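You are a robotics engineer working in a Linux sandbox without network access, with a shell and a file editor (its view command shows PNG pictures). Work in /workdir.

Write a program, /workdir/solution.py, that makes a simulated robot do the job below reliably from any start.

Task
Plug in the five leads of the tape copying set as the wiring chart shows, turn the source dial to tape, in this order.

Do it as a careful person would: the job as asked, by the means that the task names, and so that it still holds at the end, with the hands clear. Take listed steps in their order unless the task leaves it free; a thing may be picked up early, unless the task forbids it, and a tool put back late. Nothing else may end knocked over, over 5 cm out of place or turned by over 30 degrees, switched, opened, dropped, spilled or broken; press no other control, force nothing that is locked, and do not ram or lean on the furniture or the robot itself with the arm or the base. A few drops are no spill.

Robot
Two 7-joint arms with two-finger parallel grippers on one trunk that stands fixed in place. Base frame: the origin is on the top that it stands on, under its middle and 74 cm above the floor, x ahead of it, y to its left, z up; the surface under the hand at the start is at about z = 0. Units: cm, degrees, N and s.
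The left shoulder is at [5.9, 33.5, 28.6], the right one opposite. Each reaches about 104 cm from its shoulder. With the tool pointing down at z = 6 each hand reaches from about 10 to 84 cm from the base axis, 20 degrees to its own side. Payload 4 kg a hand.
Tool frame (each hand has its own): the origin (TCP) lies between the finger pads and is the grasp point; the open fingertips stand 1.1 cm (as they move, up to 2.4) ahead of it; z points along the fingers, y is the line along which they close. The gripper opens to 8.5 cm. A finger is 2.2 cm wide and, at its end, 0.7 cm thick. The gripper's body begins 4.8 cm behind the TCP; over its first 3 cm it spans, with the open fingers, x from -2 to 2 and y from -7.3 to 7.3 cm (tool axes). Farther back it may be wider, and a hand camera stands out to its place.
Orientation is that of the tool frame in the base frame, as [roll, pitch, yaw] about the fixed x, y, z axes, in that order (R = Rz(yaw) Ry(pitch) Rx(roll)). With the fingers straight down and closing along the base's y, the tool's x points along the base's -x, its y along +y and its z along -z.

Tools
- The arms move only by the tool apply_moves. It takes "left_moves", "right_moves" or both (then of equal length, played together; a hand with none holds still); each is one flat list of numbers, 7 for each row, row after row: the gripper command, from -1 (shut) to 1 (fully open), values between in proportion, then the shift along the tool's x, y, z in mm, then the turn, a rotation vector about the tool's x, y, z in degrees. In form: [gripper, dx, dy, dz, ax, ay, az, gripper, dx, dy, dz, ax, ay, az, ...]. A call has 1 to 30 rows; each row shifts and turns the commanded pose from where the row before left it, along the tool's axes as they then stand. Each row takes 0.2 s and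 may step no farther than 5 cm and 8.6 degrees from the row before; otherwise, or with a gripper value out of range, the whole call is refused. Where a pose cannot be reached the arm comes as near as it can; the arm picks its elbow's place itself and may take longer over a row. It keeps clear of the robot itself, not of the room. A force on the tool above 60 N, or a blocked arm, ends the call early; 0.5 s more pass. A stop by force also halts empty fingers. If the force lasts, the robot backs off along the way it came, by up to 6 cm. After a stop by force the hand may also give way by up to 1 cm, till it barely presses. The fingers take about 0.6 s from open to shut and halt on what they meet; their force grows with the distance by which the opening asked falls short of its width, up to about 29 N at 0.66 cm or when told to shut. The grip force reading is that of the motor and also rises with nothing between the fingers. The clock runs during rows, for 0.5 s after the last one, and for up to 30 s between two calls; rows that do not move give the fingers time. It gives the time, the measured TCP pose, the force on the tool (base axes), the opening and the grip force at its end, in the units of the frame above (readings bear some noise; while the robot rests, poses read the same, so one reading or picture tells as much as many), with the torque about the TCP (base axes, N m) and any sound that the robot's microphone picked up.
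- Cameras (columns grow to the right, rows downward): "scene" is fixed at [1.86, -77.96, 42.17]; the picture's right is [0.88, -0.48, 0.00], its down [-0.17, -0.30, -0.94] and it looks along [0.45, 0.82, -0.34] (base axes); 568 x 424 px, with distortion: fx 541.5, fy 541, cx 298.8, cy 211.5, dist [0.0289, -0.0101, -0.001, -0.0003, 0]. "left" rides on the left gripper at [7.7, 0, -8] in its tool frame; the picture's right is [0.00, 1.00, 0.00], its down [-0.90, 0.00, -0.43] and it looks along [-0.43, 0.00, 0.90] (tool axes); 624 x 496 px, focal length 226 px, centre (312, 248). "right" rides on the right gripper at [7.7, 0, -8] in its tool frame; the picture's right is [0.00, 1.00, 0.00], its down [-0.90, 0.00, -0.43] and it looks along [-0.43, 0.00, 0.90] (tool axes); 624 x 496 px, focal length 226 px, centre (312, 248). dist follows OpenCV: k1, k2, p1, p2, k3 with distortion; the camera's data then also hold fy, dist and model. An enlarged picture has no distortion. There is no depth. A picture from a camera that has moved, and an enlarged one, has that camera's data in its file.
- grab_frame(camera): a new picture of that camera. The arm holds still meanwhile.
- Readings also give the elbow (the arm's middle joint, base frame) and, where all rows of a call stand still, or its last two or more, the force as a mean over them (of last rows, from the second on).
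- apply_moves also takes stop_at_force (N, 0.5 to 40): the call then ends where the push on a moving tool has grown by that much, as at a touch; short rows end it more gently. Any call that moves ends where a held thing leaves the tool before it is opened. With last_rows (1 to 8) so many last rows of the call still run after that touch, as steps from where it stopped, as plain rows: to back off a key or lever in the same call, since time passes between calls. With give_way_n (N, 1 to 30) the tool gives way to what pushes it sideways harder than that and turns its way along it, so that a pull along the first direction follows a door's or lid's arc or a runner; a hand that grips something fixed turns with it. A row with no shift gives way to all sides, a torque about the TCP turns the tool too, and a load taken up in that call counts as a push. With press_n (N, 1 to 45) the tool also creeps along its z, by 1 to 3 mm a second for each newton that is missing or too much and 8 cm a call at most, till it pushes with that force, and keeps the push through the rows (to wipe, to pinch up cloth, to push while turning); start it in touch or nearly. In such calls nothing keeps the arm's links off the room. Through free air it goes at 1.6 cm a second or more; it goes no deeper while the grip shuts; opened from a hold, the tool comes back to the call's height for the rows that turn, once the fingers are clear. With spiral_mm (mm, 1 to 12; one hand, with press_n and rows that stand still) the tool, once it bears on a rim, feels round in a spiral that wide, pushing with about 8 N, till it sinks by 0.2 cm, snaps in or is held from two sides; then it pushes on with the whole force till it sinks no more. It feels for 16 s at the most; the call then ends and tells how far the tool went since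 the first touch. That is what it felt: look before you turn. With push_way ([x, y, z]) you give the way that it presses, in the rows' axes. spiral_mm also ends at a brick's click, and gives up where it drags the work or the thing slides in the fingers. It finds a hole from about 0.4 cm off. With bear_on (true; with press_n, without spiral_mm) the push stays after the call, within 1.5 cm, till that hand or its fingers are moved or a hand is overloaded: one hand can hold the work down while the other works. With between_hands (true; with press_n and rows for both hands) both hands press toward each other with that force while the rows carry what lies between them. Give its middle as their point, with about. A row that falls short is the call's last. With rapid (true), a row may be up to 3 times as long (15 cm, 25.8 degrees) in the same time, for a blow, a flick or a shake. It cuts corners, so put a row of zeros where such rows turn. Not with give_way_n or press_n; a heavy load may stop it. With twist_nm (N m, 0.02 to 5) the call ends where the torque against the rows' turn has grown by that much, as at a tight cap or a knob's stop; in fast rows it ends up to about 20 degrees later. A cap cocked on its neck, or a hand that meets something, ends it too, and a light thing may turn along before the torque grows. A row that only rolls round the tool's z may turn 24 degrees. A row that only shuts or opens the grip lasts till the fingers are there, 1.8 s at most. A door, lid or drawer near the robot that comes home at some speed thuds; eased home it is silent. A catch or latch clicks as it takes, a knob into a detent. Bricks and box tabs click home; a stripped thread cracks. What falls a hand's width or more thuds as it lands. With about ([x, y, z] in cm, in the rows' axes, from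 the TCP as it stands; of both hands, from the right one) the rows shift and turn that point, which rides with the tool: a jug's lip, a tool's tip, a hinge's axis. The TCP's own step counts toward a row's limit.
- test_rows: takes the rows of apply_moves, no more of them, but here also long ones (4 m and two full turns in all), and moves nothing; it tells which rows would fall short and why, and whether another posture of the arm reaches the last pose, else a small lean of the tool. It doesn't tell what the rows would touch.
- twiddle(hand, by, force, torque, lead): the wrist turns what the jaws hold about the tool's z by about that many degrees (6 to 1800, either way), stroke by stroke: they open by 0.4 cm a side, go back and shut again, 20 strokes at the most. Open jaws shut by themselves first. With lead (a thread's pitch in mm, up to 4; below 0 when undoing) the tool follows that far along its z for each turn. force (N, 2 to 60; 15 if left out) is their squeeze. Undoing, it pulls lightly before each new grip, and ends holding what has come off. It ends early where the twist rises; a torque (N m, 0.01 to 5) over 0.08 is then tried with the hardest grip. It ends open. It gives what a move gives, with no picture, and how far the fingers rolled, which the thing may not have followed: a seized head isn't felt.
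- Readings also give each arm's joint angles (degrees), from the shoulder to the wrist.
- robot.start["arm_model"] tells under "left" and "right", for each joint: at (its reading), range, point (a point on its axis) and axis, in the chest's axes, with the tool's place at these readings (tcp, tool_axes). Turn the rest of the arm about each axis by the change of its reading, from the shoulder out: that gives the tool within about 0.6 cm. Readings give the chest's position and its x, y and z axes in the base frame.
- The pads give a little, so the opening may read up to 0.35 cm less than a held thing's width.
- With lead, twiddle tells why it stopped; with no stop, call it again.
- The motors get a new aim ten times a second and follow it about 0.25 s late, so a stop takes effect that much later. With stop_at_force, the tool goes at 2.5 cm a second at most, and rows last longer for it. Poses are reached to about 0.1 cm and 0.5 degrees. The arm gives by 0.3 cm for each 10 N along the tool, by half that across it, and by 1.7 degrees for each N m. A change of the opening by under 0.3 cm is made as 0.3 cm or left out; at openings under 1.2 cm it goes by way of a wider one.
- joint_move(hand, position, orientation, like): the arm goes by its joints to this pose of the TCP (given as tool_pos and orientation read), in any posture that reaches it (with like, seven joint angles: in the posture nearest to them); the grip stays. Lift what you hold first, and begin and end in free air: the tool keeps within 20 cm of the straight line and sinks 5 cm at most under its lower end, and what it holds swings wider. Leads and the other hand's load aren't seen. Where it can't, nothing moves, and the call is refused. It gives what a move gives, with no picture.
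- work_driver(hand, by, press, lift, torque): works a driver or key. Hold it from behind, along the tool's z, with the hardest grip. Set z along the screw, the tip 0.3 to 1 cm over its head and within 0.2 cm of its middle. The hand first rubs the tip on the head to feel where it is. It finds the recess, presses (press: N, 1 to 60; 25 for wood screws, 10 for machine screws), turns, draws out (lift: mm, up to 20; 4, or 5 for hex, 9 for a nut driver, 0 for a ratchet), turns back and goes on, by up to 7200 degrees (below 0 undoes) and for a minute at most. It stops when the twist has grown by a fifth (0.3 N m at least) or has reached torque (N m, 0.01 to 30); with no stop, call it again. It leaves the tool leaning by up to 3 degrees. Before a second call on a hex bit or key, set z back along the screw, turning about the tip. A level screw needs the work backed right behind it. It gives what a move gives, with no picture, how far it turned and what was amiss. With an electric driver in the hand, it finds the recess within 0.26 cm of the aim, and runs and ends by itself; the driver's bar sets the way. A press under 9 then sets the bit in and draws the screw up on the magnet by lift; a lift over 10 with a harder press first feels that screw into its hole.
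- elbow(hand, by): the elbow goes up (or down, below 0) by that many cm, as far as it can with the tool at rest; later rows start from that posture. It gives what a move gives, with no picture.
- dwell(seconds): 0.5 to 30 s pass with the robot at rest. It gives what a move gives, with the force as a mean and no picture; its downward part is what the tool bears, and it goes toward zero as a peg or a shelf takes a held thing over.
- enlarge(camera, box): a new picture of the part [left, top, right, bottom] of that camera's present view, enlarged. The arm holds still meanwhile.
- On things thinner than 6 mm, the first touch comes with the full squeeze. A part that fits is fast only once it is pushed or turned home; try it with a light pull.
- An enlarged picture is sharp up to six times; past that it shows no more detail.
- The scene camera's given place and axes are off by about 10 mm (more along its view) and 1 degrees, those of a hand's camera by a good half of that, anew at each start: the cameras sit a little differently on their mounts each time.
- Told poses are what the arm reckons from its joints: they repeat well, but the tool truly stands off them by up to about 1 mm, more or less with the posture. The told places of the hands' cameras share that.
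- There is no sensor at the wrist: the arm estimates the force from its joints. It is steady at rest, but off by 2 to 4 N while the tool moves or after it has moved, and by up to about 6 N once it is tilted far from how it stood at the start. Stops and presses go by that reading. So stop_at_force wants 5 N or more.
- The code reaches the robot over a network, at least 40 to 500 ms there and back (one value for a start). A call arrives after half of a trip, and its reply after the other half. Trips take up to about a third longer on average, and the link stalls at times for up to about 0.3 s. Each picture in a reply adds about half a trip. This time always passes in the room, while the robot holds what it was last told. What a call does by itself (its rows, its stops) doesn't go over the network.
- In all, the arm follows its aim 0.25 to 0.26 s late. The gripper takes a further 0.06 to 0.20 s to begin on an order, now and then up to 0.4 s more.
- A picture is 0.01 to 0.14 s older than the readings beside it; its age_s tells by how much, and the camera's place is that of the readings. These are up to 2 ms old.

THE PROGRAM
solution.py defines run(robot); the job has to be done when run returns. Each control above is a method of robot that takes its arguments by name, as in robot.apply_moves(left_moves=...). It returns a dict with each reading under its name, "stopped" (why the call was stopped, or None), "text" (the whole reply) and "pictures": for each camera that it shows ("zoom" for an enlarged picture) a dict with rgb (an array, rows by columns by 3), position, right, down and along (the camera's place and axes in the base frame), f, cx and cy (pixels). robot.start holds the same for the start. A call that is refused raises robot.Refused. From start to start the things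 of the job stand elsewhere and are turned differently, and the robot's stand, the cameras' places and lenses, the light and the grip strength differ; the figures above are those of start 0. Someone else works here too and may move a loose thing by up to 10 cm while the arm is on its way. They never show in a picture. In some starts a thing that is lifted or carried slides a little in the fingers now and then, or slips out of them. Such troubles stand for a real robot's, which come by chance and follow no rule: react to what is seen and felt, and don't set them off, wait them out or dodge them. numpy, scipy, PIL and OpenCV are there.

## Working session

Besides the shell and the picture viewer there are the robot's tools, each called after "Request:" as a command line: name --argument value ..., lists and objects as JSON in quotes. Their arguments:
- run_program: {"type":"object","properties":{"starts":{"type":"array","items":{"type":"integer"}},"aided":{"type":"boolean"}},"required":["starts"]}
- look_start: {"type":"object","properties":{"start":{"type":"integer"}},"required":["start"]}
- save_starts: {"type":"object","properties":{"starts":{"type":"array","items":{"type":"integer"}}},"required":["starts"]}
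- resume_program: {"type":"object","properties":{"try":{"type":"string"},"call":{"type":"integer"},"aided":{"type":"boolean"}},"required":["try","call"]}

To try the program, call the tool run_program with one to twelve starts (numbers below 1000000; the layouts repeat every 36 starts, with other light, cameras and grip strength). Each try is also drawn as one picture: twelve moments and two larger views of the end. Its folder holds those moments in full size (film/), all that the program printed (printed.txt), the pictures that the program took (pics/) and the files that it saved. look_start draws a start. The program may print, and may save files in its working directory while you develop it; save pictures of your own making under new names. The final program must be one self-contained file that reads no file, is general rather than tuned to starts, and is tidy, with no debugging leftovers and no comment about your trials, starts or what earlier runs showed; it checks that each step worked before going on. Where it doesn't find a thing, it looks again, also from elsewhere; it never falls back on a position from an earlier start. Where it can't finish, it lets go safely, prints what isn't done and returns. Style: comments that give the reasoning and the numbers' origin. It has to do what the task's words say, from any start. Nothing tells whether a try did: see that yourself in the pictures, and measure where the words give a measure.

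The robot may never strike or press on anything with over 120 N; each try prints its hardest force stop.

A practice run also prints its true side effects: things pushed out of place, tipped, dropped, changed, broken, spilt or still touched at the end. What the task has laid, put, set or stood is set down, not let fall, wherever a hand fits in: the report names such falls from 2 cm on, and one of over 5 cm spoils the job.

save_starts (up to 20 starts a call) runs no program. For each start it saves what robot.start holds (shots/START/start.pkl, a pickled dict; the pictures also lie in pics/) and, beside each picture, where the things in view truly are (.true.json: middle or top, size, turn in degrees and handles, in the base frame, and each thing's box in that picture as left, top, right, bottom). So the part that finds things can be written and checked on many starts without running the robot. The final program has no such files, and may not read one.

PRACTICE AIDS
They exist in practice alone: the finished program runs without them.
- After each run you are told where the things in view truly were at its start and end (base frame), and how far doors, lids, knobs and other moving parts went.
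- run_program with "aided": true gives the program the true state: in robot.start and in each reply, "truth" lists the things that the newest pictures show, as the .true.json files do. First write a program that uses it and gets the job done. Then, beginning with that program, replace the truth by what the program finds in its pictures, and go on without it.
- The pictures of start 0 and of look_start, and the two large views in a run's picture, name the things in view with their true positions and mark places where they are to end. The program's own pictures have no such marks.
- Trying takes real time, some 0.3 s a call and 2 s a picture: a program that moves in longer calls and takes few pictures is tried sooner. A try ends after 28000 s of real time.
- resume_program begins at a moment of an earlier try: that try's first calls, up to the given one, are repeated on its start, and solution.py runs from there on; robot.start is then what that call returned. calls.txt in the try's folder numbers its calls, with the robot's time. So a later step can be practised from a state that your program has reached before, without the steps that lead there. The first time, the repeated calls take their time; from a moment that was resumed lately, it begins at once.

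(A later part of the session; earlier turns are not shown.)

```bash
cd /workdir && cat head.txt src/a_base.py src/b_arm.py
```

```text
"""Plug in the five leads of the tape copying set as its wiring chart shows, then turn the source dial to TAPE.

All looking is done with the hand cameras. Lengths are in cm, angles in degrees and forces in N, in the base frame.
The sizes and colours of the set's parts are built in; where they stand and lie is found anew each time.

1. Each hand camera is calibrated on the devices' print, since its told pose is off by more than a socket forgives.
2. The devices are found by their coloured sockets and eased back against the batten, which bears the plugs' push.
3. Each plug is found by its colour, taken from the table, felt into its socket and pushed till it is heard to snap
   home. A lead that lies where the loop of an earlier one will hang is laid aside first. Then every seat is looked at.
4. The dial's pointer is read, the dial is turned, and the pointer is read again.

A step that does not come out as planned raises Trouble; the hand then lets go and the step begins with a new look.
"""
import collections
import contextlib
import dataclasses
import itertools
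from dataclasses import dataclass

import cv2
import numpy as np
from scipy.optimize import least_squares
from scipy.spatial.transform import Rotation

UP = np.array([0.0, 0.0, 1.0])


class Trouble(Exception):
    """A step did not come out as planned."""


class Unreachable(Trouble):
    """An arm cannot get where it is wanted; nothing has been touched."""


def heading(yaw):
    """The level unit vector that points yaw degrees left of straight ahead."""
    return np.array([np.cos(np.radians(yaw)), np.sin(np.radians(yaw)), 0.0])


def wrapped(angle):
    """The same angle between -180 and 180."""
    return (angle + 180.0) % 360.0 - 180.0


def turned(degrees):
    """The rotation matrix of a rotation vector."""
    return Rotation.from_rotvec(degrees, degrees=True).as_matrix()


def tool_axes(yaw, tilt=0.0, roll=0.0):
    """The tool with its fingers down, leaning forward by tilt, its camera behind it as seen along yaw."""
    return turned([0, 0, yaw]) @ turned([roll, 0, 0]) @ turned([0, -tilt, 0]) @ np.diag([-1.0, 1.0, -1.0])


def yaw_and_tilt(axes):
    """The inverse of tool_axes, for a tool without roll."""
    yaw = np.degrees(np.arctan2(-axes[0, 1], axes[1, 1]))
    return yaw, np.degrees(np.arctan2(axes[:, 2] @ heading(yaw), -axes[2, 2]))


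class View:
    """A picture with the pose of its camera, corrected by mount (shift in cm and turn in degrees, camera axes)."""

    def __init__(self, picture, mount):
        self.picture = picture
        self.rgb = np.ascontiguousarray(picture["rgb"], dtype=np.uint8)
        told = Rotation.from_matrix(np.stack([picture[k] for k in ("right", "down", "along")], 1)).as_matrix()
        self.eye = np.asarray(picture["position"], float) + told @ mount[:3]
        self.axes = told @ turned(mount[3:])
        self.f = picture["f"]
        self.centre = np.array([picture["cx"], picture["cy"]]) - 0.5  # OpenCV counts from a pixel's middle

    def project(self, points):
        local = (np.asarray(points, float) - self.eye) @ self.axes
        return local[..., :2] / np.maximum(local[..., 2:], 1e-3) * self.f + self.centre

    def rays(self, pixels):
        flat = (np.asarray(pixels, float) - self.centre) / self.f
        rays = np.concatenate([flat, np.ones_like(flat[..., :1])], -1) @ self.axes.T
        return rays / np.linalg.norm(rays, axis=-1, keepdims=True)

    def sees(self, points, margin=2):
        pixels = self.project(points)
        return np.all((pixels > margin) & (pixels < np.array(self.rgb.shape[1::-1]) - 1 - margin), axis=-1)

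    def sample(self, points, image=None):
        """The picture's values at a two-dimensional array of points."""
        pixels = np.clip(self.project(points), -1e4, 1e4).astype(np.float32)
        image = self.rgb.astype(np.float32) if image is None else image
        return cv2.remap(image, pixels[..., 0], pixels[..., 1], cv2.INTER_LINEAR, borderMode=cv2.BORDER_REPLICATE)


# ---------------------------------------------------------------- the arms

FULL_GAP = 8.52  # the fingers' opening at the gripper command 1
WRIST = 31.0  # from the TCP back to the wrist's joint, from the arm's model
NEAREST, FARTHEST = 25.5, 72.0  # the wrist's distance from the shoulder at the limits of the elbow
PUSH = 30.5  # the hardest level push that the wrist bears with the tool upright
ABOVE = 19.0  # a TCP height at which the fingers clear the 14 cm of the speaker
HOME = (np.array([34.0, 0.0, 38.0]), tool_axes(0, -10))  # high in free air, over the middle of the leads
CAMERA_AT = np.array([7.7, 0.0, -8.05])  # the hand camera's nominal place and axes in the tool frame
CAMERA_AXES = np.array([[0.0, 1.0, 0.0], [-0.9031, 0.0, -0.4294], [-0.4294, 0.0, 0.9031]]).T
PICTURE = np.array([624.0, 496.0])  # its size and focal length in pixels
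FOCAL = 226.3


class Arm:
    """One arm with its gripper and camera. Poses are a TCP position and the tool's axes as columns."""

    def __init__(self, robot, name, readings):
        self.robot, self.name, self.readings = robot, name, readings
        self.side = 1 if name == "left" else -1
        self.shoulder = np.array([6.0, 33.0 * self.side, 28.6])  # on joint 1's axis, from the arm's model
        # The corners of a box round the arm's foot.
        self.pedestal = np.array(list(itertools.product((0.0, 12.5), self.side * np.array([27.0, 40.0]), (0.0, 25.0))))
        self.opening = FULL_GAP
        self.mount = np.zeros(6)  # how the camera really sits; see View
        self.snapped = False  # set when a plug is heard to go home

    def read(self, what):
        return self.readings[f"{self.name}_{what}"]

    @property
    def place(self):
        return np.array(self.read("tool_pos"), float)

    @property
    def axes(self):
        return Rotation.from_euler("xyz", self.read("orientation"), degrees=True).as_matrix()

    def call(self, control, **arguments):
        try:
            reply = getattr(self.robot, control)(**arguments)
        except self.robot.Refused as refusal:
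            raise Trouble(f"{control} was refused: {refusal}") from None
        self.readings.update(reply)
        self.snapped |= "snap" in str(reply.get("heard"))
        return reply

    def rows(self, poses, step=4.0, turn=8.0):
        """Rows along straight lines from the measured pose through the given poses, within a row's 5 cm and 8.6 degrees."""
        place, axes = self.place, self.axes
        rows = []
        for goal, goal_axes in poses:
            shift = np.asarray(goal, float) - place
            spin = Rotation.from_matrix(axes.T @ goal_axes).as_rotvec(degrees=True)
            count = max(1, int(np.ceil(max(np.linalg.norm(shift) / step, np.linalg.norm(spin) / turn))))
            for _ in range(count):
                rows.append([self.opening / FULL_GAP * 2 - 1, *(axes.T @ shift * 10 / count), *(spin / count)])
                axes = axes @ turned(spin / count)
            place = place + shift
        return rows

    def play(self, rows, **options):
        """Run rows, 30 to a call, until one call is stopped."""
        for first in range(0, len(rows), 30):
            moves = [float(value) for row in rows[first:first + 30] for value in row]
            reply = self.call("apply_moves", **{f"{self.name}_moves": moves}, **options)
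            if reply["stopped"]:
                break
        return reply

    def move(self, *poses, step=4.0, **options):
        """Go through the poses; it is trouble if the last one is not reached."""
        reply = self.play(self.rows(poses, step), **options)
        if not reply["stopped"] and np.linalg.norm(self.place - poses[-1][0]) > 0.25:
            reply = self.play(self.rows(poses[-1:], step), **options)  # a load had held the hand off its aim
        miss = np.linalg.norm(self.place - poses[-1][0])
        if reply["stopped"] or miss > 0.6:
            raise Trouble(f"the {self.name} hand ended {miss:.1f} cm off its goal ({reply['stopped'] or 'out of reach'})")

    def push(self, way, distance, force, step=0.2):
        """Go straight along a direction until the push has grown by force; the arm then eases off by itself.

        Short rows make a soft stop. They all go into one call, since a second one would count the force afresh."""
        return self.play(self.rows([(self.place + distance * way, self.axes)], step=max(step, distance / 29)),
                         stop_at_force=force)

    def shift(self, by):
        """Move the aim by one short step, whatever load there is on the hand."""
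        return self.play(self.rows([(self.place + by, self.axes)]))

    def drive(self, way, distance):
        """Push a started plug on, by distance at the most, till it snaps home; then take most of the load off.

        The arm gives unevenly, so a plain push also loads the plug sideways, which jams it. Each step therefore
        yields to the side load, by about two thirds of the arm's own give, but does not follow a device that turns.
        A plug that still sticks is rocked to each side with about 4 N, which is what the force reading may be off.
        Its catch has some 0.2 of free play, so it is pushed on till it bears, and is left with a push rather than a pull."""
        start, ordered, across = self.place, np.zeros(3), np.cross(UP, way)
        most = PUSH / max(-self.axes[2, 2], 0.7)
        for rock in [0 * UP] * 12 + [0.25 * side for side in (UP, -UP, across, -across) for _ in range(3)]:
            force = np.array(self.read("contact_force"))
            push = -force @ way
            gone = (self.place - start) @ way
            if (self.snapped and push > 8) or gone > distance:
                break
            step = np.clip((most - push) * 0.05, -0.1, 0.3) * way + (force + push * way) * (0.04, 0.04, 0.03) \
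                + 0.6 * (start + gone * way + rock - self.place)
            ordered += step
            stopped = self.shift(step)["stopped"]
            note('   step', (self.place - start) @ turned([0, 0, yaw_and_tilt(self.axes)[0]]), self.read("contact_force"), self.snapped or '', stopped or '')
            if stopped:
                return
        self.shift(self.place - start - ordered + 0.1 * way)

    def set_opening(self, opening):
        self.opening = opening
        return self.play([[opening / FULL_GAP * 2 - 1, 0, 0, 0, 0, 0, 0]] * 2)

    def stretch(self, place, axes):
        """The wrist's distance from the shoulder, the angle by which it lies inward, and about where joint 7 is.

        With the elbow up, joint 7 reads about 165 when arm and tool both point ahead, and takes up what they differ by."""
        reach = np.asarray(place) - WRIST * axes[:, 2] - self.shoulder
        inward = np.degrees(np.arctan2(-self.side * reach[1], reach[0]))
        return np.linalg.norm(reach), inward, wrapped(120.0 - inward - self.side * yaw_and_tilt(axes)[0]) + 45.0

    def ease(self, *poses):
        """How far the worst of these poses is from the arm's limits, in cm; 5 degrees of joint 7 count as one.

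        Joint 7 stops at 175 degrees either way, and swinging the elbow shifts that span by about 40."""
        stretches = [self.stretch(*pose) for pose in poses]
        return min(min(reach - NEAREST, FARTHEST - reach, (210.0 - roll) / 5, (roll + 130.0) / 5)
                   for reach, _, roll in stretches)

    def can(self, *poses):
        """Whether the arm really gets through these poses from where it is."""
        rows = self.rows(poses, step=30.0, turn=60.0)
        try:
            reply = self.robot.test_rows(**{f"{self.name}_moves": [float(value) for row in rows for value in row]})
        except self.robot.Refused:
            return False
        return "every row is in reach" in reply["text"]

    def reachable(self, place, axes):
        """The pose, lifted where the wrist would come too near the shoulder and drawn in where it is too far."""
        place = np.array(place, float)
        while self.stretch(place, axes)[0] < NEAREST + 2:
            place[2] += 1.0
        while self.stretch(place, axes)[0] > FARTHEST - 1:
            place -= heading(-self.side * self.stretch(place, axes)[1])
        return place, axes

    def way_to(self, place, axes):
        """Poses up, across above the devices and down, turning the way round that joint 7 allows."""
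        ends = []
        for at, tool in ((self.place, self.axes), (np.asarray(place, float), axes)):
            _, inward, roll = self.stretch(at, tool)
            ends.append(np.r_[at[:2], max(at[2], ABOVE), self.side * (165.0 - inward - roll), yaw_and_tilt(tool)[1]])
        poses = []
        for *at, yaw, tilt in np.linspace(*ends, 2 + int(max(abs(ends[1] - ends[0]) / (12, 12, 12, 40, 40)))):
            poses.append(self.reachable(at, tool_axes(yaw, tilt)))
        return [*poses, (np.asarray(place, float), axes)]

    def jump(self, place, axes):
        """Go by the joints to a pose high in free air, into the posture with the elbow up and outward."""
        _, inward, roll = self.stretch(place, axes)
        like = [inward - 30, 30, -45, 100, 25, 60, min(roll, 160)]
        reply = self.call("joint_move", hand=self.name, position=[float(v) for v in place], like=[float(v) for v in like],
                          orientation=Rotation.from_matrix(axes).as_euler("xyz", degrees=True).tolist())
        if reply["stopped"]:
            raise Trouble(reply["stopped"])

    def withdraw(self):
        """Go up and back from the devices, to where a move by the joints has room to swing."""
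        x, y, z = self.place
        up = self.reachable((x, y, max(z, ABOVE)), self.axes)
        self.play(self.rows([up, self.reachable((min(x, 34), y, max(z, 30)), self.axes)]))

    def travel(self, pose, *onward):
        """Go by way of free air to a pose, in a posture from which the onward poses can be reached too."""
        # Near its own shoulder the arm may drift into leaning backward, which runs joint 1 into its stop later on.
        if self.read("joint angles")[1] < -10 or not self.can(*self.way_to(*pose), *onward):
            self.withdraw()
            self.jump(*HOME)
            if not self.can(*self.way_to(*pose), *onward):
                raise Unreachable(f"the {self.name} arm does not reach all the way from {np.round(pose[0])}")
        self.move(*self.way_to(*pose))

    def park(self):
        """Stand out to the own side, where the other arm can work the whole row."""
        self.withdraw()
        self.jump([32, 60 * self.side, 28], tool_axes(75 * self.side))

    def camera_pose(self, place, axes):
        """Where the camera is, and its axes, with the tool in this pose."""
        told = axes @ CAMERA_AXES
        return place + axes @ CAMERA_AT + told @ self.mount[:3], told @ turned(self.mount[3:])

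    def tool_seen(self, view):
        """The tool's pose by a picture's camera data, which are steadier than the tool's own readings."""
        axes = view.axes @ turned(self.mount[3:]).T @ CAMERA_AXES.T
        return view.eye - self.camera_pose(np.zeros(3), axes)[0], axes

    def look(self, at=None, zoom=1.0):
        """A picture, or an enlarged part of it about a point."""
        if at is None:
            return View(self.robot.grab_frame(camera=self.name)["pictures"][self.name], self.mount)
        eye, axes = self.camera_pose(self.place, self.axes)
        local = (np.asarray(at) - eye) @ axes
        half = PICTURE / 2 / zoom
        middle = np.clip(PICTURE / 2 + FOCAL * local[:2] / max(local[2], 1.0), half, PICTURE - half)
        box = [int(round(v)) for v in (*(middle - half), *(middle + half))]
        return View(self.robot.enlarge(camera=self.name, box=box)["pictures"]["zoom"], self.mount)
```

```bash
cd /workdir && cat src/g_job.py | head -330
```

```text
# ---------------------------------------------------------------- the job

CARRY = 5.0  # height of a carried plug's axis: over the plugged cords, and low in case it slips
STAGE = 9.0  # this far before a device, the camera sees a held plug against the wood
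SNAG = 9.0  # a pull on a carried plug that would begin to drag a device
PRESSES = 5  # how often a started plug is pushed again
LIFTS = 3  # how often a lead is laid aside; each time its cord is bent further
HANGING = 44.0  # held by one plug at this height, a lead hangs clear of the table
LOOP = 21.0  # how far the loop of a plugged lead reaches out from the devices
TABLE = 64.0  # the table's ends are 69 from the middle of the row


@dataclass(eq=False)
class Plan:
    """A way to take a plug, and the socket that it is meant for. A cost of 1 is about that of a doubtful reach."""
    arm: Arm
    plug: Plug
    grip: Grip
    cost: float
    end: tuple = None


class Job:
    """What is known of the set, and the steps that change it."""

    def __init__(self, robot):
        readings = dict(robot.start)
        self.arms = [Arm(robot, name, readings) for name in ("left", "right")]
        self.arm = None  # the one at work
        self.devices = copying_set()
        self.settled = {}  # copies of the long devices as they stood when pushed against the batten
        self.found_yaw = {}  # each device's yaw before it was first pushed
        self.failed = []  # plans that came to nothing
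        self.presses = collections.Counter()
        self.lifts = collections.Counter()
        self.spots = []  # where plugs have been laid afresh
        self.lies_at = {}  # for each lead, the y at which it was last seen or laid
        self.tries = 0  # how often the present step has failed; a repeated look is taken from elsewhere
        self.dial_set = False

    @property
    def placed(self):
        return [device for device in self.devices.values() if device.front is not None]

    @property
    def middle(self):
        """The middle of the row's front, on the table; the weights follow from the devices' widths."""
        return (self.devices["cassette player"].front * 0.27 + self.devices["audio converter"].front * 0.73) * (1, 1, 0)

    def state(self, end):
        """True where the plug is home, False where it is only started, None where the socket is empty."""
        return self.devices[end[0]].plugged.get(end[1])

    def take_over(self, arm):
        """One arm works at a time; the other stands out of its way."""
        if arm is not self.arm:
            if self.arm:
                self.arm.park()
            self.arm = None
            arm.jump(*HOME)
            self.arm = arm

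    def arm_for(self, y):
        """The arm at work, unless that place lies well over on the other's side."""
        return self.arm if self.arm and self.arm.side * y > -10 else self.arms[int(y < 0)]

    def persist(self, step, *arguments):
        """Do a step, with up to six tries."""
        for self.tries in range(6):
            try:
                result = step(*arguments)
                self.tries = 0
                return result
            except (Trouble, ValueError) as trouble:  # a fit to a useless picture may end in the latter
                note('TROUBLE', step.__name__, repr(trouble))
                self.let_go()
                reason = str(trouble)
        self.tries = 0
        raise Trouble(reason)

    def let_go(self):
        """Lay down what the hand holds, open it and go up."""
        arm = self.arm
        if arm is None:
            return
        if arm.opening == 0 and arm.read("finger_gap") > 0.2:
            arm.push(-UP, max(0.1, arm.place[2] - TIP - 0.15), 7)  # the lightest touch that the force reading shows
        if arm.opening < 1:
            arm.set_opening(arm.read("finger_gap") + PLAY)
        if arm.place[2] < ABOVE - 6:
            arm.shift(6 * UP)

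    # ------------------------------------------------------------ looking

    def calibrate(self):
        """Look at the devices' print from many sides and work out how the camera sits. Returns the views."""
        arm, side = self.arm, self.arm.side
        views = []
        for x, y, z, yaw, tilt, roll in ((45, 0, 24, 0, -10, 0), (42, -4, 24, 75, 0, 0), (35, -16, 18, 35, 30, 0),
                                         (34, -14, 24, 0, 20, 0), (36, -4, 18, 0, 20, -25), (36, -4, 17, 0, 45, 0),
                                         (36, 10, 19, -30, 25, 0), (34, 8, 24, 0, 20, 0)):
            arm.move(([x, side * y - 5, z + self.tries], tool_axes(side * yaw, tilt, side * roll)))
            views.append(arm.look())
        mount = fit_mount(views)
        if mount is None:
            raise Trouble(f"the {arm.name} camera could not be calibrated")
        arm.mount = mount
        return [View(view.picture, mount) for view in views[3::2]]

    def view_from(self, target, yaws, distance):
        """Bring the camera to look at a point from 40 degrees above or steeper, along the first of the yaws that it can."""
        arm = self.arm
        if arm.opening < FULL_GAP:
            arm.set_opening(FULL_GAP)
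        yaws = np.asarray(yaws) + (0, 12, -12)[self.tries % 3]
        for steep, farther, yaw, tilt in itertools.product(np.radians((40, 55)), (0, 4, 8), yaws, (20, 10, 0, 30, -10)):
            axes = tool_axes(yaw, tilt)
            eye = target + (distance + farther) * (np.sin(steep) * UP - np.cos(steep) * heading(yaw))
            pose = eye - axes @ CAMERA_AT, axes
            if arm.ease(pose) > 2 and clearance(pose, FULL_GAP, self.placed) > 2.0:
                if np.linalg.norm(arm.place - pose[0]) < 14 and arm.can(pose) and all(
                        clearance(((arm.place + pose[0]) / 2, tool), FULL_GAP, self.placed) > 1.5 for tool in (arm.axes, axes)):
                    return arm.move(pose)
                with contextlib.suppress(Unreachable):
                    return arm.travel(pose)
        raise Trouble(f"the {arm.name} camera cannot get a view of {np.round(target)}")

    def view_above(self, target, yaw):
        """Bring the camera as nearly straight above a point as the arm's reach allows."""
        arm = self.arm
        poses = []
        for tilt, height in itertools.product((0, 10, 20), (ABOVE + 3 * (self.tries % 2), ABOVE - 3)):
            axes = tool_axes(yaw, tilt)
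            poses.append(arm.reachable((target - axes @ CAMERA_AT) * (1, 1, 0) + height * UP, axes))
        for pose in sorted(poses, key=lambda pose: np.linalg.norm((arm.camera_pose(*pose)[0] - target)[:2]) // 2):
            if clearance(pose, arm.opening, self.placed) > 2.0:
                with contextlib.suppress(Unreachable):
                    return arm.travel(pose)
        raise Unreachable(f"the {arm.name} camera cannot get above {np.round(target)}")

    def find(self, device, guess):
        """Find a device within a hand's width of a guess."""
        views, way = [], np.sign(guess[1])
        for yaws in ((0, 15 * way), (30 * way, -20 * way)):
            self.view_from(guess, yaws, 30)
            views.append(self.arm.look(guess, 2 if self.tries < 2 else 1.3))
        spread = np.array([-1, 1]) * (9 + 2 * self.tries)
        likeness, front, yaw = find_device(views, device, guess[0] + spread, guess[1] + spread)
        if likeness < 0.4:  # sockets in plain view come to about 0.8
            raise Trouble(f"the {device.name} was not found")
        device.front, device.yaw = front, yaw

    def find_beside(self, device, neighbour, way):
        """Find a device that stands next to a known one, on its left (way 1) or its right (-1)."""
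        self.find(device, neighbour.front + way * ((device.size[0] + neighbour.size[0]) / 2 + 4) * heading(90))

    def measure(self, device, label, distance=18):
        """Bring a device's pose up to date, exactly at one of its sockets."""
        arm, spread = self.arm, np.array([-3.0, 3.0])
        # The player's REC and PLAY sockets look alike and are 8 cm apart: a long row is matched over more than that.
        sideways = 4 * spread if len(device.sockets) - len(device.plugged) > 3 else spread
        for lost in (False, True):
            if lost:
                self.find(device, device.front)
            self.view_from(device.socket(label), device.yaw + np.array([0, 10, -10]) * arm.side, distance)
            likeness, front, yaw = find_device([arm.look(device.front, 1.6 if len(device.sockets) > 1 else 3)], device,
                                               device.front[0] + spread, device.front[1] + sideways)
            if likeness > 0.33:
                break
        else:
            raise Trouble(f"the {device.name} was not found")
        device.front, device.yaw = front, yaw
        views = [arm.look(device.socket(label), 5)]
        self.view_from(device.socket(label), device.yaw + np.array([35, -35, 20, -20]) * arm.side, distance)
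        views.append(arm.look(device.socket(label), 5))
        centre, yaw, share = fit_socket(views, label, device.socket(label), device.yaw)
        note('socket', device.name, label, centre, 'yaw %.1f pattern %.1f like %.2f share %.2f' % (yaw, device.yaw, likeness, share))
        if share < 0.6:
            raise Trouble(f"the socket {label} of the {device.name} could not be made out")
        device.yaw = yaw
        device.front = device.front + (centre - device.socket(label)) * (1, 1, 0)

    def table_map(self, views, x_range, y_range, cell, height=0.6, hidden=()):
        """A map without the devices and the plugs in their sockets."""
        hidden = [*hidden, *(device.corners() for device in self.placed)]
        box = np.array(list(itertools.product((-BODY - RELIEF, 0), (-1.5, 1.5), (-0.8, 0.8))))
        for device in self.placed:
            hidden += [device.socket(label) + box @ turned([0, 0, device.yaw]).T for label in device.plugged]
        return TableMap(views, x_range, y_range, cell, hidden, height)

    def survey(self, y):
        """A map of the table before the devices, for half a metre to either side of y."""
        self.take_over(self.arm_for(y))
        arm, x = self.arm, self.middle[0]
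        arm.travel((np.array([x - 12 - 3 * (self.tries % 2), np.clip(y, -40, 40), 38.0]), tool_axes(0, -10)))
        y_range = np.clip([y - 50, y + 50], self.middle[1] - TABLE, self.middle[1] + TABLE)
        views = [arm.look([x - 18, y + aside, 0], 2) for aside in (-22, 22)]
        # The edge of an arm's white pedestal could pass for a white plug.
        return self.table_map(views, (8, x + 14), y_range, 0.1, hidden=[each.pedestal for each in self.arms])

    def loose_plugs(self, lead):
        """The lead's plugs that lie on the table, the left one first, and a map that shows them."""
        count = sum(self.state(end) is None for end in lead.ends)

        def belief(plug):
            """A clear plug comes to 0.9 and a bend of cord to 0.65 at most; where a hand has failed there may be no plug."""
            return plug.likeness - 0.1 * min(2, sum(np.linalg.norm(plan.plug.front - plug.front) < 2 for plan in self.failed))

        surveys = []
        for y in (self.lies_at.get(lead.colour, self.middle[1]), self.middle[1] + 30, self.middle[1] - 30):
            table = self.survey(y)
            plugs = sorted(table.plugs(lead), key=belief, reverse=True)[:count]
            surveys.append((plugs, table))
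            if len(plugs) == count and belief(plugs[-1]) > 0.66:
                break
        else:
            plugs, table = max(surveys, key=lambda survey: sum(map(belief, survey[0])))
        if not plugs:
            raise Trouble(f"no loose plug of the {lead.colour} lead is to be seen")
        for other in LEADS:
            seen = table.plugs(other, 0.6) if other.colour not in self.lies_at else []
            if seen:
                self.lies_at[other.colour] = np.mean([plug.front[1] for plug in seen])
        self.lies_at[lead.colour] = np.mean([plug.front[1] for plug in plugs])
        return sorted(plugs, key=lambda plug: -plug.at(-BODY - RELIEF)[1]), table

    def look_closely(self, plug, yaw):
        """The plug as it lies now, seen from above and 10 cm to either side with the tool at this yaw."""
        lead, middle, sightings = plug.lead, plug.at(-BODY / 2), []
        for left in (10, -10, 0):
            with contextlib.suppress(Unreachable):
                self.view_above(plug.at(-BODY / 2, left) - 3 * heading(yaw), yaw)
                view = self.arm.look(middle, 4)
                table = self.table_map([view], middle[0] + np.array([-9, 9]), middle[1] + np.array([-9, 9]), 0.05,
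                                       lead.height / 2)
                # Seen at a slant, a body covers more of the map than its own width.
                slope = abs((view.eye - middle) @ heading(plug.yaw + 90)) / view.eye[2]
                width = lead.width * np.hypot(1, slope) if lead.round else lead.width + lead.height * slope
                # The lead's other plug may lie right beside this one and look just as clear: the nearer one is meant.
                near = sorted(table.plugs(dataclasses.replace(lead, width=width)),
                              key=lambda seen: np.linalg.norm(seen.at(-BODY / 2) - middle))
                sightings += [(view.eye, seen) for seen in near
                              if np.linalg.norm(seen.front - plug.front) < 1.8 and abs(wrapped(seen.yaw - plug.yaw)) < 30][:1]
            if len(sightings) == 2:
                if abs((sightings[0][0] - sightings[1][0]) @ heading(plug.yaw + 90)) > 7:
                    return triangulate(lead, sightings)
                break
        if not sightings:
            raise Trouble(f"the {lead.colour} plug is no longer where it was")
        return dataclasses.replace(sightings[-1][1], lead=lead)

    def plug_in_socket(self, lead, end):
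        """The plug that sticks in a socket, seen from above; None where there is none."""
        device = self.devices[end[0]]
        socket, ahead = device.socket(end[1]), heading(device.yaw)
        self.take_over(self.arm_for(socket[1]))
        self.view_above(socket - 3 * ahead, device.yaw)
        table = TableMap([self.arm.look(socket - 2 * ahead, 5)], socket[0] + np.array([-9, 4]), socket[1] + np.array([-6, 6]),
                         0.05, [other.corners(SOCKET_Z) for other in self.placed], SOCKET_Z)
        plug = table.fit_plug(lead, socket - BODY / 2 * ahead, device.yaw, 2.4, 12)
        note('in socket', end, ((socket - plug.front) @ turned([0, 0, device.yaw]))[:2], 'yaw %.1f like %.2f' % (plug.yaw - device.yaw, plug.likeness))
        return dataclasses.replace(plug, front=np.array([*plug.front[:2], SOCKET_Z])) if plug.likeness > 0.3 else None

    # ------------------------------------------------------------ planning

    def takes(self, plug, table, tilts, behinds=(GRIP,), turns=(0,)):
        """The ways in which an arm could take a plug where it lies. Those that have failed there before cost more."""
        failed = [plan for plan in self.failed if np.linalg.norm(plan.plug.front - plug.front) < 1]
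        for arm, tilt, behind, turn in itertools.product(self.arms, tilts, behinds, turns):
            grip = Grip.from_table(plug, tilt, behind, turn)
            pose = grip.pose(plug.front, plug.yaw)
            if arm.ease(pose) > 0.5 and clearance(pose, plug.lead.width + PLAY, self.placed) > 0.5:
                cost = 2 / arm.ease(pose) + 0.1 * (arm is not self.arm) + 0.3 * bool(turn) + abs(behind - GRIP) \
                    + 3 * table.crowding(plug, behind) \
                    + sum(1 + (plan.arm is arm) + (plan.grip == grip) + (plan.grip.behind == behind) for plan in failed) / 2
                yield Plan(arm, plug, grip, cost)

    def can_put(self, plan, front, yaw):
        """Whether the plan's arm can bring its plug to that pose without passing the end of joint 7's travel."""
        take, put = plan.grip.pose(plan.plug.front, plan.plug.yaw), plan.grip.pose(front, yaw)
        return plan.arm.ease(put) > 0.5 and abs(plan.arm.stretch(*take)[2] - plan.arm.stretch(*put)[2]) < 180 \
            and clearance(put, plan.plug.lead.width + PLAY, self.placed) > 0.3

    def insertions(self, plug, table, end):
        """The plans by which a plug could go from where it lies into that socket."""
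        device = self.devices[end[0]]
        socket, ahead = device.socket(end[1]), heading(device.yaw)
        for plan in self.takes(plug, table, (0, 3, 6, 9, 12, 15, 18)):
            ease = plan.arm.ease(*(plan.grip.pose(socket + way * ahead, device.yaw) for way in (-2.5, 0.5)))
            if ease > 0.5 and self.can_put(plan, socket, device.yaw):
                yield dataclasses.replace(plan, end=end, cost=plan.cost + 2 / ease + abs(plan.grip.tilt - 9) / 20)

    # ------------------------------------------------------------ handling things

    def nudge(self, device, left, slant=0.0, distance=5.0):
        """Push on a device's front with the shut fingers, so far left of its middle. Returns how far it went."""
        arm, ahead, way = self.arm, heading(device.yaw), heading(device.yaw + slant)
        # The fingertips bear on the plain part of the front, just above the sockets' rings.
        point = device.front + left * heading(device.yaw + 90) + (RING + 0.3) * UP
        touch, axes = Grip(10, 0.0, FINGER).pose(point, device.yaw)
        run_up = 1.0 / (way @ ahead)
        place = touch - run_up * way
        arm.travel((place + 4 * UP, axes), (place, axes), (place + 3 * way, axes))
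        if arm.opening > 0:
            arm.set_opening(0.0)
        arm.move((place, axes), step=1.0, stop_at_force=10)
        arm.push(way, run_up + distance, 24, step=0.12)  # the devices slide at 9 to 22 N
        gone = (arm.place - touch) @ way
        note('nudged', device.name, 'at %.1f slant %.0f gone %.1f' % (left, slant, gone))
        arm.play(arm.rows([(arm.place - 1.2 * ahead, axes), (arm.place - 1.2 * ahead + 4 * UP, axes)]))
        return gone

    def stand_off(self, device):
        """How far a device stands before the line of the settled ones, and by how many degrees it is turned from it."""
        line = max(self.settled.values(), key=lambda other: other.front[0])
        # A device may not end up turned by 30 degrees from how it was found.
        goal = np.clip(line.yaw, *(self.found_yaw.setdefault(device, device.yaw) + np.array([-26, 26])))
        return (line.front - device.front) @ heading(line.yaw), device.yaw - goal

    def settle(self, device, label):
        """Slide a device squarely against the batten behind it, which then holds it against the push of a plug.

        A device that touches the batten with one corner only would swing round under that push and jam the plug."""
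        width = device.size[0]
        for rounds in range(6):
            self.measure(device, label, 18 if device.name in self.settled else 24)
            if rounds and width > 10:
                self.settled[device.name] = dataclasses.replace(device)
```

```bash
cd /workdir && cat src/g_job.py | tail -n +331; cat src/rec.py src/x_dev.py
```

```text
            gap, skew = self.stand_off(device) if self.settled else (np.inf, device.yaw)
            side = np.copysign(1, skew)  # the side that is further from the batten
            if device.plugged or rounds == 5 or (gap < 0.6 and abs(skew) < 2):
                return
            if width > 10:
                # A push 5.9 cm from the middle of a long box leaves its other end about where it is.
                gone = [self.nudge(device, 5.9 * side * way) for way in (1, -1, 1)]
                device.front = device.front + np.mean(gone[1:]) * heading(device.yaw)
                continue
            if gap > 0.4 + width / 2 * np.sin(np.radians(abs(skew))):
                device.front = device.front + self.nudge(device, 0.0, distance=min(gap + 0.6, 5.0)) * heading(device.yaw)
            if abs(skew) >= 2:
                # Pushed near a front corner, the box turns about a point 6 cm back on its other side; the finger follows.
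                turn, lever = np.clip(skew, -12, 12), width - 1.3
                slant = side * np.degrees(np.arctan2(6, lever)) - turn / 2
                gone = self.nudge(device, side * (width / 2 - 1.3), slant, np.hypot(6, lever) * np.radians(abs(turn)) + 0.5)
                device.front = device.front + 0.8 * gone * heading(device.yaw + slant)
                device.yaw -= turn

    def pick_up(self, plan, route):
        """Look at a plan's plug from near by and shut the fingers on it. Returns the plug and the grip as it came out.

        route gives, for a plug and a grip, the poses that are to follow; nothing is taken unless they are in reach."""
        self.take_over(plan.arm)
        arm = plan.arm
        self.failed.append(plan)  # until it has worked
        plug = self.look_closely(plan.plug, plan.plug.yaw + plan.grip.turn)
        note('plug', plug.front, 'yaw %.0f dip %.0f' % (plug.yaw, plug.dip))
        for name, label in plug.lead.ends:
            if np.linalg.norm(plug.front - self.devices[name].socket(label)) < 2:  # to lift it would drag the device
                self.devices[name].plugged.setdefault(label, False)
                raise Trouble(f"the {plug.lead.colour} plug is not loose but sticks in its socket")
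        grip = Grip.from_table(plug, plan.grip.tilt, plan.grip.behind, plan.grip.turn)
        place, axes = grip.pose(plug.front, plug.yaw, plug.dip)
        arm.set_opening(plug.lead.width + PLAY)
        arm.travel((place + 2.5 * UP, axes), (place, axes), *route(plug, grip))
        arm.play(arm.rows([(place, axes)], step=0.5), stop_at_force=10)
        high = arm.place[2] - place[2]
        # Only a plug that is to go into a socket must be held just so; any other may come with a cord.
        if high > (0.2 if plan.end else 0.45):
            raise Trouble(f"the fingers met something {high:.1f} cm above the table")
        arm.set_opening(0.0)
        gap = arm.read("finger_gap")
        note('picked gap %.2f high %.2f grip %.1f' % (gap, high, arm.read('grasp_force')))
        if abs(gap - plug.lead.width) > 0.22 and (plan.end or not 0.45 < gap < plug.lead.width + 0.55):  # a cord is 0.4 thick
            arm.set_opening(max(gap, plug.lead.width) + PLAY)
            raise Trouble(f"the fingers shut on {gap:.1f} cm, which is not a {plug.lead.colour} plug")
        return plug, dataclasses.replace(grip, drop=grip.drop - (high + arm.place[2] - place[2]) / 2)

    def carry_way(self, plug, grip, front, yaw):
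        """Poses that lift a lying plug and take it there, with the tool as upright as the reach allows."""
        start = plug.front * (1, 1, 0) + CARRY * UP
        turn, upright = wrapped(yaw - plug.yaw), grip.tilt * np.cos(np.radians(grip.turn))
        poses = [grip.pose(start, plug.yaw, plug.dip)]
        for share in np.linspace(0, 1, 5)[1:]:
            choices = [grip.pose(start + share * (front - start), plug.yaw + share * turn, upright + lean)
                       for lean in sorted(range(-28, 29, 4), key=abs)]
            poses.append(max(choices, key=lambda pose: min(self.arm.ease(pose), 1.5)))
        return poses

    def check_grip(self, lead):
        """The opening must be that of the plug's body, but for the give of the pads."""
        if abs(self.arm.read("finger_gap") - lead.width) > 0.22:
            raise Trouble(f"the {lead.colour} plug slipped out of the fingers")

    def lay_aside(self, lead):
        """Lift a whole lead by one plug, which draws it out from among the others, and lay it down at its berth."""
        plugs, table = self.loose_plugs(lead)
        side = np.sign(lead.berth)
        yaw = 20 * side  # the way that this side's wrist likes it
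        spot, ahead = self.middle + (-7, lead.berth, lead.height / 2), heading(yaw)

        def plans_for(plug):
            return (plan for plan in self.takes(plug, table, (0, 10, -10, 20), ANY_GRIP, (0, 180))
                    if plan.arm.side == side and self.can_put(plan, spot, yaw))

        # A cord that lies on this one before its bend, 25 cm from the plug, would be lifted with it.
        plans = [dataclasses.replace(plan, cost=plan.cost + abs(plan.grip.tilt) / 20 + max(0, 32 - table.uppermost(plug)) / 10)
                 for plug in plugs for plan in plans_for(plug)]
        if not plans:
            return self.relay(plugs, table, spot - (0, 25 * side, 0), plans_for)
        plan = min(plans, key=lambda plan: plan.cost)
        note('ASIDE', lead.colour, plan.arm.name, plan.grip, 'cost %.1f' % plan.cost, 'upper', [round(table.uppermost(plug)) for plug in plugs], plugs.index(plan.plug))
        across = heading(yaw + 90) * (4 if plan.plug is plugs[0] else -4)

        def route(plug, grip):
            # The cord keeps the bend of its U. The far plug lands first; then the hand goes back and forth to lay the U.
            laying = (3 * ahead - across + HANGING * UP, 3 * ahead - across + (HANGING - 6) * UP,
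                      -12 * ahead - across / 2 + 21 * UP, -11 * ahead + across + 12 * UP, across + 2 * UP)
            points = [(plug.front + CARRY * UP, plug.yaw), (plug.at(-6) + HANGING * UP, plug.yaw),
                      *((spot + point, yaw) for point in laying)]
            return [plan.arm.reachable(*grip.pose(*point)) for point in points]

        plug, grip = self.pick_up(plan, route)
        plan.arm.move(*route(plug, grip), step=2.0, stop_at_force=SNAG)
        if plan.arm.read("finger_gap") < 0.2:
            raise Trouble(f"the {lead.colour} lead slipped out of the fingers")
        self.let_go()
        self.lies_at[lead.colour] = spot[1]
        self.failed.remove(plan)

    def free_spots(self, plugs, table, goal):
        """Poses in which one of the plugs could be laid on free table, with their costs, those near the goal first."""
        lead = plugs[0].lead
        anchor = next((self.devices[name].socket(label) for name, label in lead.ends if self.state((name, label)) is not None),
                      None)
        taken = np.max([share for colour, share in table.share.items() if colour != lead.colour], axis=0) + ~table.open
        spots = []
        for back, left in itertools.product((5, 7, 10, 14, 18), np.arange(-55, 56, 2.5)):
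            spot = Plug(lead, self.middle + (-back, left, lead.height / 2), 0.0)
            if anchor is not None:
                # The further it lies from the plugged end, the more the cord turns a plug outward.
                aside = spot.front[1] - anchor[1]
                spot.yaw = np.sign(aside) * np.clip((abs(aside) - 14) * 3.5, 0, 80)
                if np.linalg.norm(spot.front - anchor) > 32:  # the cord must stay slack
                    continue
            cost = np.linalg.norm(spot.front - goal) \
                + 300 * np.mean(table.value(taken, spot.at(*patch((-6, 2.5), (-2.2, 2.2), 0.15).T)) > 0.5) \
                + 50 * self.in_the_way(spot) + sum(20 for front in (*self.spots, *(plug.front for plug in plugs))
                                                   if np.linalg.norm(spot.front - front) < 4)
            spots.append((cost / 10, spot))
        return sorted(spots, key=lambda spot: spot[0])

    def relay(self, plugs, table, goal, plans_for):
        """Lay one of the plugs down afresh near the goal, so that there are plans for it even if it then turns a little."""
        lead = plugs[0].lead
        takes = [plan for plug in plugs for plan in self.takes(plug, table, (0, 10, -10, 20, -20), ANY_GRIP, (0, 180))]
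        takes.sort(key=lambda plan: plan.cost + abs(plan.grip.tilt) / 20)
        choices = []
        for cost, spot in self.free_spots(plugs, table, goal):
            if choices and cost > min(choice[0] for choice in choices):
                break
            plan = next((plan for plan in takes if self.can_put(plan, spot.front, spot.yaw)), None)
            if plan:
                cost += plan.cost + abs(plan.grip.tilt) / 20 + np.mean([
                    min((then.cost for then in plans_for(dataclasses.replace(spot, yaw=spot.yaw + turn))), default=8)
                    for turn in (-15, 15)])
                choices.append((cost, plan, spot))
        if not choices:
            raise Trouble(f"no hand can get at the {lead.colour} lead")
        cost, plan, spot = min(choices, key=lambda choice: choice[0])
        note('RELAY', lead.colour, plan.arm.name, plan.grip, plan.plug.front, 'yaw %.0f to' % plan.plug.yaw, spot.front, spot.yaw, 'cost %.1f of %d' % (cost, len(choices)))

        def route(plug, grip):
            # The last stretch goes the way that the plug points, so that the cord does not turn it when it is let go.
            return [*self.carry_way(plug, grip, spot.at(-4) + CARRY * UP, spot.yaw), grip.pose(spot.front + 1.5 * UP, spot.yaw)]

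        plug, grip = self.pick_up(plan, route)
        plan.arm.move(*route(plug, grip), step=2.0, stop_at_force=SNAG)
        self.let_go()
        self.spots.append(spot.front)
        self.lies_at[lead.colour] = spot.front[1]
        self.failed.remove(plan)

    def release(self, ahead):
        """Let go of a plug in a socket and rise clear of it."""
        self.arm.set_opening(2.6)
        self.arm.shift(4 * UP - 0.5 * ahead)

    def grip_as_seen(self, lead, grip):
        """The grip, corrected by a look at the held plug."""
        arm = self.arm
        view = arm.look(arm.place + arm.axes[:, 2] * 2, 5)
        shift = grip.seen_shift(view, arm.tool_seen(view), lead)
        note('held %.2f gap %.2f' % (shift, arm.read("finger_gap")))
        if abs(shift) < 0.65:  # the picture is searched no further
            return dataclasses.replace(grip, behind=grip.behind + shift)
        if self.tries < 2:
            raise Trouble(f"the {lead.colour} plug sits askew in the fingers")
        return grip

    def enter(self, lead, grip, socket, yaw):
        """Feel for the socket's hole with the pin. Returns how far the plug then is short of its seat.

        The fingers centre a plug sideways, so a miss is one of height. The mouth takes a pin from about 0.18 off, hence
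        the steps of 0.2; the first aim is a little high, since the cord's weight draws a held plug down."""
        arm, ahead = self.arm, heading(yaw)
        for higher in (0.06, 0.26, -0.14, 0.46, -0.34):
            seat, axes = grip.pose(socket + higher * UP, yaw)
            arm.move((seat - (lead.pin + 0.5) * ahead, axes))
            self.check_grip(lead)
            arm.snapped = False
            met = arm.push(ahead, lead.pin + 2.0, 15)["stopped"]
            short = (seat - arm.place) @ ahead
            note('pushed short %.2f higher %.2f' % (short, higher), arm.read('contact_force'), arm.snapped)
            if not (met or arm.snapped):
                break
            # A pin that stands on the device's front comes away freely; one that has entered holds on.
            if arm.snapped or short < lead.pin - 0.2 or arm.push(-ahead, 1.0, 6)["stopped"]:
                return short
        arm.push(-ahead, 5.0, 6)
        raise Trouble(f"the {lead.colour} plug missed its socket")

    def connect(self, plan):
        """Take a plug from the table and push it into its socket."""
        self.take_over(plan.arm)
        arm, lead = plan.arm, plan.plug.lead
        device, label = self.devices[plan.end[0]], plan.end[1]
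        self.settle(device, label)
        socket, ahead = device.socket(label), heading(device.yaw)
        before, over = socket - (lead.pin + 0.8) * ahead, (CARRY - SOCKET_Z) * UP
        stage = socket - STAGE * ahead + over
        plug, grip = self.pick_up(plan, lambda plug, grip: [*self.carry_way(plug, grip, stage, device.yaw), *(
            grip.pose(front, device.yaw) for front in (before, socket + 0.5 * ahead))])
        arm.move(*self.carry_way(plug, grip, stage, device.yaw), step=2.0, stop_at_force=SNAG)
        self.check_grip(lead)
        self.lifts[lead.colour] = LIFTS  # it has been carried over the other cords, so it can no longer lie under them
        grip = self.grip_as_seen(lead, grip)
        arm.move(grip.pose(before + over, device.yaw), grip.pose(before, device.yaw), step=1.0, stop_at_force=SNAG)
        device.plugged[label] = False  # whatever goes wrong from here on, it may stick in the socket
        arm.drive(ahead, self.enter(lead, grip, socket, device.yaw) + 1.2)
        note('DONE' if arm.snapped else 'STARTED', plan.end, arm.read('contact_force'), (arm.place - grip.pose(socket, device.yaw)[0]) @ turned([0, 0, device.yaw]))
        device.plugged[label] = arm.snapped
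        self.failed.remove(plan)
        self.release(ahead)

    def press_home(self, lead, end):
        """Push a started plug home from behind its body, where the pads cannot slide off it or hold it askew."""
        device, label = self.devices[end[0]], end[1]
        plug = self.plug_in_socket(lead, end)
        if plug is None:
            del device.plugged[label]
            return
        aside = (plug.front - device.socket(label)) @ heading(device.yaw + 90)
        if abs(aside) > 0.5:  # the device has swung round
            device.front, device.yaw = device.front + aside * heading(device.yaw + 90), plug.yaw
        ahead = heading(device.yaw)
        # The more the tool leans, the harder the wrist can push.
        tilts = [tilt for tilt in (45, 35, 25, 10, 0) if tilt <= (10, 35, 45)[min(self.presses[end], 2)]]
        for tilt, arm in itertools.product(tilts, sorted(self.arms, key=lambda arm: arm is not self.arm)):
            place, axes = Grip.behind_body(tilt).pose(plug.front, device.yaw)
            if arm.ease((place, axes), (place + 2 * ahead, axes)) > 1:
                break
        self.presses[end] += 1
        self.take_over(arm)
        arm.set_opening(2.6)
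        arm.travel((place + 3 * UP, axes), (place, axes), (place + 2 * ahead, axes))
        arm.move((place, axes), step=1.0, stop_at_force=10)
        arm.set_opening(0.0)
        arm.snapped = False
        note('regrip tilt', tilt, arm.name, arm.read('finger_gap'))
        if arm.read("finger_gap") < 0.15:  # what was seen lies on the table below the socket
            del device.plugged[label]
        else:
            arm.drive(ahead, 2.0)
            note('DONE' if arm.snapped else 'STARTED', end, arm.read('contact_force'))
            device.plugged[label] = arm.snapped
        self.release(ahead)

    def dial_pointer(self, axis, yaw):
        self.view_above(axis - 3 * heading(yaw), yaw)
        return read_dial(self.arm.look(axis, 6), axis)

    def turn_dial(self):
        """Take the dial by its bar and turn it to TAPE, which is its end stop."""
        converter = self.devices["audio converter"]
        self.take_over(self.arm_for(converter.front[1]))
        self.measure(converter, "MIC")
        axis = converter.front + DIAL_BACK * heading(converter.yaw) + (DIAL_TOP - SOCKET_Z) * UP
        goal, yaw = converter.yaw + TAPE, self.dial_pointer(axis, converter.yaw)
        if abs(wrapped(yaw - goal)) > 6:
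            place = axis + (TIP - 1.2) * UP  # the fingertips reach 1.2 down the bar's sides
            turn = [(place, tool_axes(angle)) for angle in np.linspace(yaw, goal - 2, 4)]
            self.take_over(max(self.arms, key=lambda arm: min(arm.ease(*turn), 4) + (arm is self.arm) * (-1) ** self.tries))
            arm = self.arm
            arm.set_opening(2.6)
            arm.travel((place + 3 * UP, turn[0][1]), *turn)
            arm.move(turn[0], step=1.0, stop_at_force=10)
            arm.set_opening(0.0)
            note('dial gap', arm.read('finger_gap'), arm.name, arm.read('contact_force'))
            arm.play(arm.rows(turn[1:], turn=4.5), twist_nm=0.8)
            note('turned', arm.read('orientation'), arm.read('moment'), arm.read('contact_force'))
            arm.set_opening(2.6)
            arm.shift(5 * UP)
            off = abs(wrapped(self.dial_pointer(axis, converter.yaw) - goal))
            if off > 6:
                raise Trouble(f"the dial stands {off:.0f} degrees off TAPE")
        self.dial_set = True

    # ------------------------------------------------------------ the steps in their order

    def find_converter(self):
        converter = self.devices["audio converter"]
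        self.take_over(self.arms[0])
        likeness, front, yaw = find_device(self.calibrate(), converter, (30.0, 56.0), (-40.0, 30.0))
        if likeness < 0.25:
            raise Trouble("the audio converter was not found")
        note('converter', front, yaw, likeness)
        converter.front, converter.yaw = front, yaw

    def set_up(self):
        """Calibrate the cameras, find the devices and settle them, each half of the row with its own arm."""
        battery, player, converter, drive, speaker = self.devices.values()
        for arm in self.arms:
            self.persist(arm.park)
        self.persist(self.find_converter)
        self.persist(self.find_beside, player, converter, 1)
        self.persist(self.find_beside, battery, player, 1)
        self.persist(self.settle, player, "REC R")
        self.persist(self.settle, battery, "9V OUT")
        self.persist(self.take_over, self.arms[1])
        self.persist(self.calibrate)
        self.persist(self.find_beside, drive, converter, -1)
        self.persist(self.find_beside, speaker, drive, -1)
        for device, label in ((converter, "MIC"), (speaker, "IN"), (drive, "DATA")):
            self.persist(self.settle, device, label)

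    def in_the_way(self, plug):
        """Whether a plug of a wholly loose lead lies where the loop of an earlier lead hangs or will hang.

        From there it could only be taken by threading its cord through that loop, which would drag the devices."""
        spans = [sorted(self.devices[name].socket(label)[1] for name, label in earlier.ends)
                 for earlier in LEADS[:LEADS.index(plug.lead)]]
        return all(self.state(end) is None for end in plug.lead.ends) and plug.front[0] > self.middle[0] - LOOP \
            and any(right - 5 < plug.front[1] < left + 5 for right, left in spans)

    def next_plug(self, lead):
        """Do the next thing that gets the lead's plugs nearer to being home."""
        for end in lead.ends:
            if self.state(end) is False and self.presses[end] < PRESSES:
                return self.press_home(lead, end)
        plugs, table = self.loose_plugs(lead)
        for other in reversed(LEADS[LEADS.index(lead):]):
            seen = table.plugs(other, 0.55)
            if self.lifts[other.colour] < LIFTS and any(map(self.in_the_way, seen)):
                self.lies_at[other.colour] = np.mean([plug.front[1] for plug in seen])
                self.lay_aside(other)
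                self.lifts[other.colour] += 1
                return
        ends = [end for end in lead.ends if self.state(end) is None]
        middle = np.mean([self.devices[name].socket(label) for name, label in ends], axis=0)
        # The plug on the side to which the lead must go leads the way, so that the cord is not crossed.
        leftward = middle[1] > self.lies_at[lead.colour]
        plans = [dataclasses.replace(plan, cost=plan.cost + 1.5 * (len(plugs) > 1 and leftward == bool(index))
                                     + 4 * (index != place))
                 for (index, plug), (place, end) in itertools.product(enumerate(plugs), enumerate(ends))
                 for plan in self.insertions(plug, table, end)]
        if self.tries == 3 and len(ends) == 2 and lead.round:  # a flat plug might land on its back
            return self.lay_aside(lead)
        if not plans or self.tries in (2, 4):
            return self.relay(plugs, table, middle - (10, 0, SOCKET_Z),
                              lambda plug: (plan for end in ends for plan in self.insertions(plug, table, end)))
        plan = min(plans, key=lambda plan: plan.cost)
        note('PLAN', plan.arm.name, lead.colour, plan.end, plan.grip.tilt, 'cost %.1f' % plan.cost)
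        self.connect(plan)

    def wanting(self, end):
        """Whether there is still something to try for this socket."""
        return self.state(end) is None or (not self.state(end) and self.presses[end] < PRESSES)

    def inspect(self, lead, end):
        """See that a plug still sits flush after the later work, and push it again where it does not."""
        device, label = self.devices[end[0]], end[1]
        # A flush plug looks up to 0.05 short and one that is off its catch 0.3 or more; a push leaves nothing in between.
        for most in (0.09, 0.2, 0.2):
            plug = self.plug_in_socket(lead, end)
            if plug is None:
                device.plugged.pop(label, None)
            elif (device.socket(label) - plug.front) @ heading(device.yaw) > most:
                self.press_home(lead, end)
            else:
                device.plugged[label] = True  # one that had not left its catch does not snap again
            if self.state(end) is not False:
                return

    def work(self):
        """The leads first, in up to three rounds with a look at every plug after each; the dial only after that."""
        self.set_up()
        for _ in range(3):
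            for lead in LEADS:
                with contextlib.suppress(Trouble):  # the other leads are still worth doing, and this one gets another round
                    for _ in range(12):  # two plugs, with room for laying aside and for further pushes
                        if any(map(self.wanting, lead.ends)):
                            self.persist(self.next_plug, lead)
            for lead, end in sorted(SOCKETS, key=lambda pair: self.devices[pair[1][0]].socket(pair[1][1])[1]):
                if self.state(end):
                    self.persist(self.inspect, lead, end)
            if not any(self.wanting(end) for _, end in SOCKETS):
                return self.persist(self.turn_dial)

    def leave(self):
        """End with the hands empty and out of the way."""
        with contextlib.suppress(Trouble):
            self.let_go()
        for arm in [self.arm] if self.arm else self.arms:
            with contextlib.suppress(Trouble):
                self.persist(arm.park)

    def left_undone(self):
        undone = [f"the {lead.colour} lead is not home in {end[1]} of the {end[0]}"
                  for lead, end in SOCKETS if not self.state(end)]
        return undone + ["the source dial is not at TAPE"] * (not self.dial_set)


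def run(robot):
    job = Job(robot)
    try:
        job.work()
    except Trouble as trouble:
        print(f"Giving up: {trouble}.")
    finally:
        job.leave()
    undone = job.left_undone()
    print(f"Not done: {'; '.join(undone)}." if undone else "All five leads are plugged in and the dial is at TAPE.")


class Recorder:
    def __init__(self, robot):
        self._robot, self.start, self.Refused, self.log = robot, robot.start, robot.Refused, []
    def __getattr__(self, name):
        f = getattr(self._robot, name)
        def call(**kw):
            try:
                r = f(**kw)
            except self.Refused as e:
                self.log.append((name, kw, str(e))); raise
            self.log.append((name, kw, dict(r)))
            return r
        return call
    def save(self):
        import pickle
        pickle.dump((dict(self.start), self.log), open('log.pkl', 'wb'))


NOTES = []
import time
T0 = time.time()
REC = []


def note(*what):
    NOTES.append('%d ' % len(REC[0].log) + ' '.join(str(np.round(w, 2)) if isinstance(w, np.ndarray) else str(w) for w in what))


def run(robot):
    import traceback, pickle
    robot = Recorder(robot)
    REC.append(robot)
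    job = Job(robot)
    maps = []
    plain = job.table_map
    def table_map(views, x, y, cell, *more, **kw):
        t = plain(views, x, y, cell, *more, **kw)
        maps.append(dict(i=len(robot.log), x=x, y=y, cell=cell, rgb=t.rgb, plugged={n: dict(d.plugged) for n, d in job.devices.items()}, hand=job.arm.name,
                         devices={n: (d.front, d.yaw) for n, d in job.devices.items()}))
        return t
    job.table_map = table_map
    try:
        job.work()
    except Exception:
        note(traceback.format_exc()[-700:])
        print(NOTES[-1][-200:])
    finally:
        job.leave()
        robot.save()
        pickle.dump(dict(maps=maps, mounts={a.name: a.mount for a in job.arms}), open('dev.pkl', 'wb'))
        open('notes.txt', 'w').write('\n'.join(NOTES) + '\n')
        print('real %.0f' % (time.time() - T0), 'seated', sum(sum(d.plugged.values()) for d in job.devices.values()), 'dial', job.dial_set, 'started', sum('STARTED' in n for n in NOTES), 'troubles', sum('TROUBLE' in n for n in NOTES))
```

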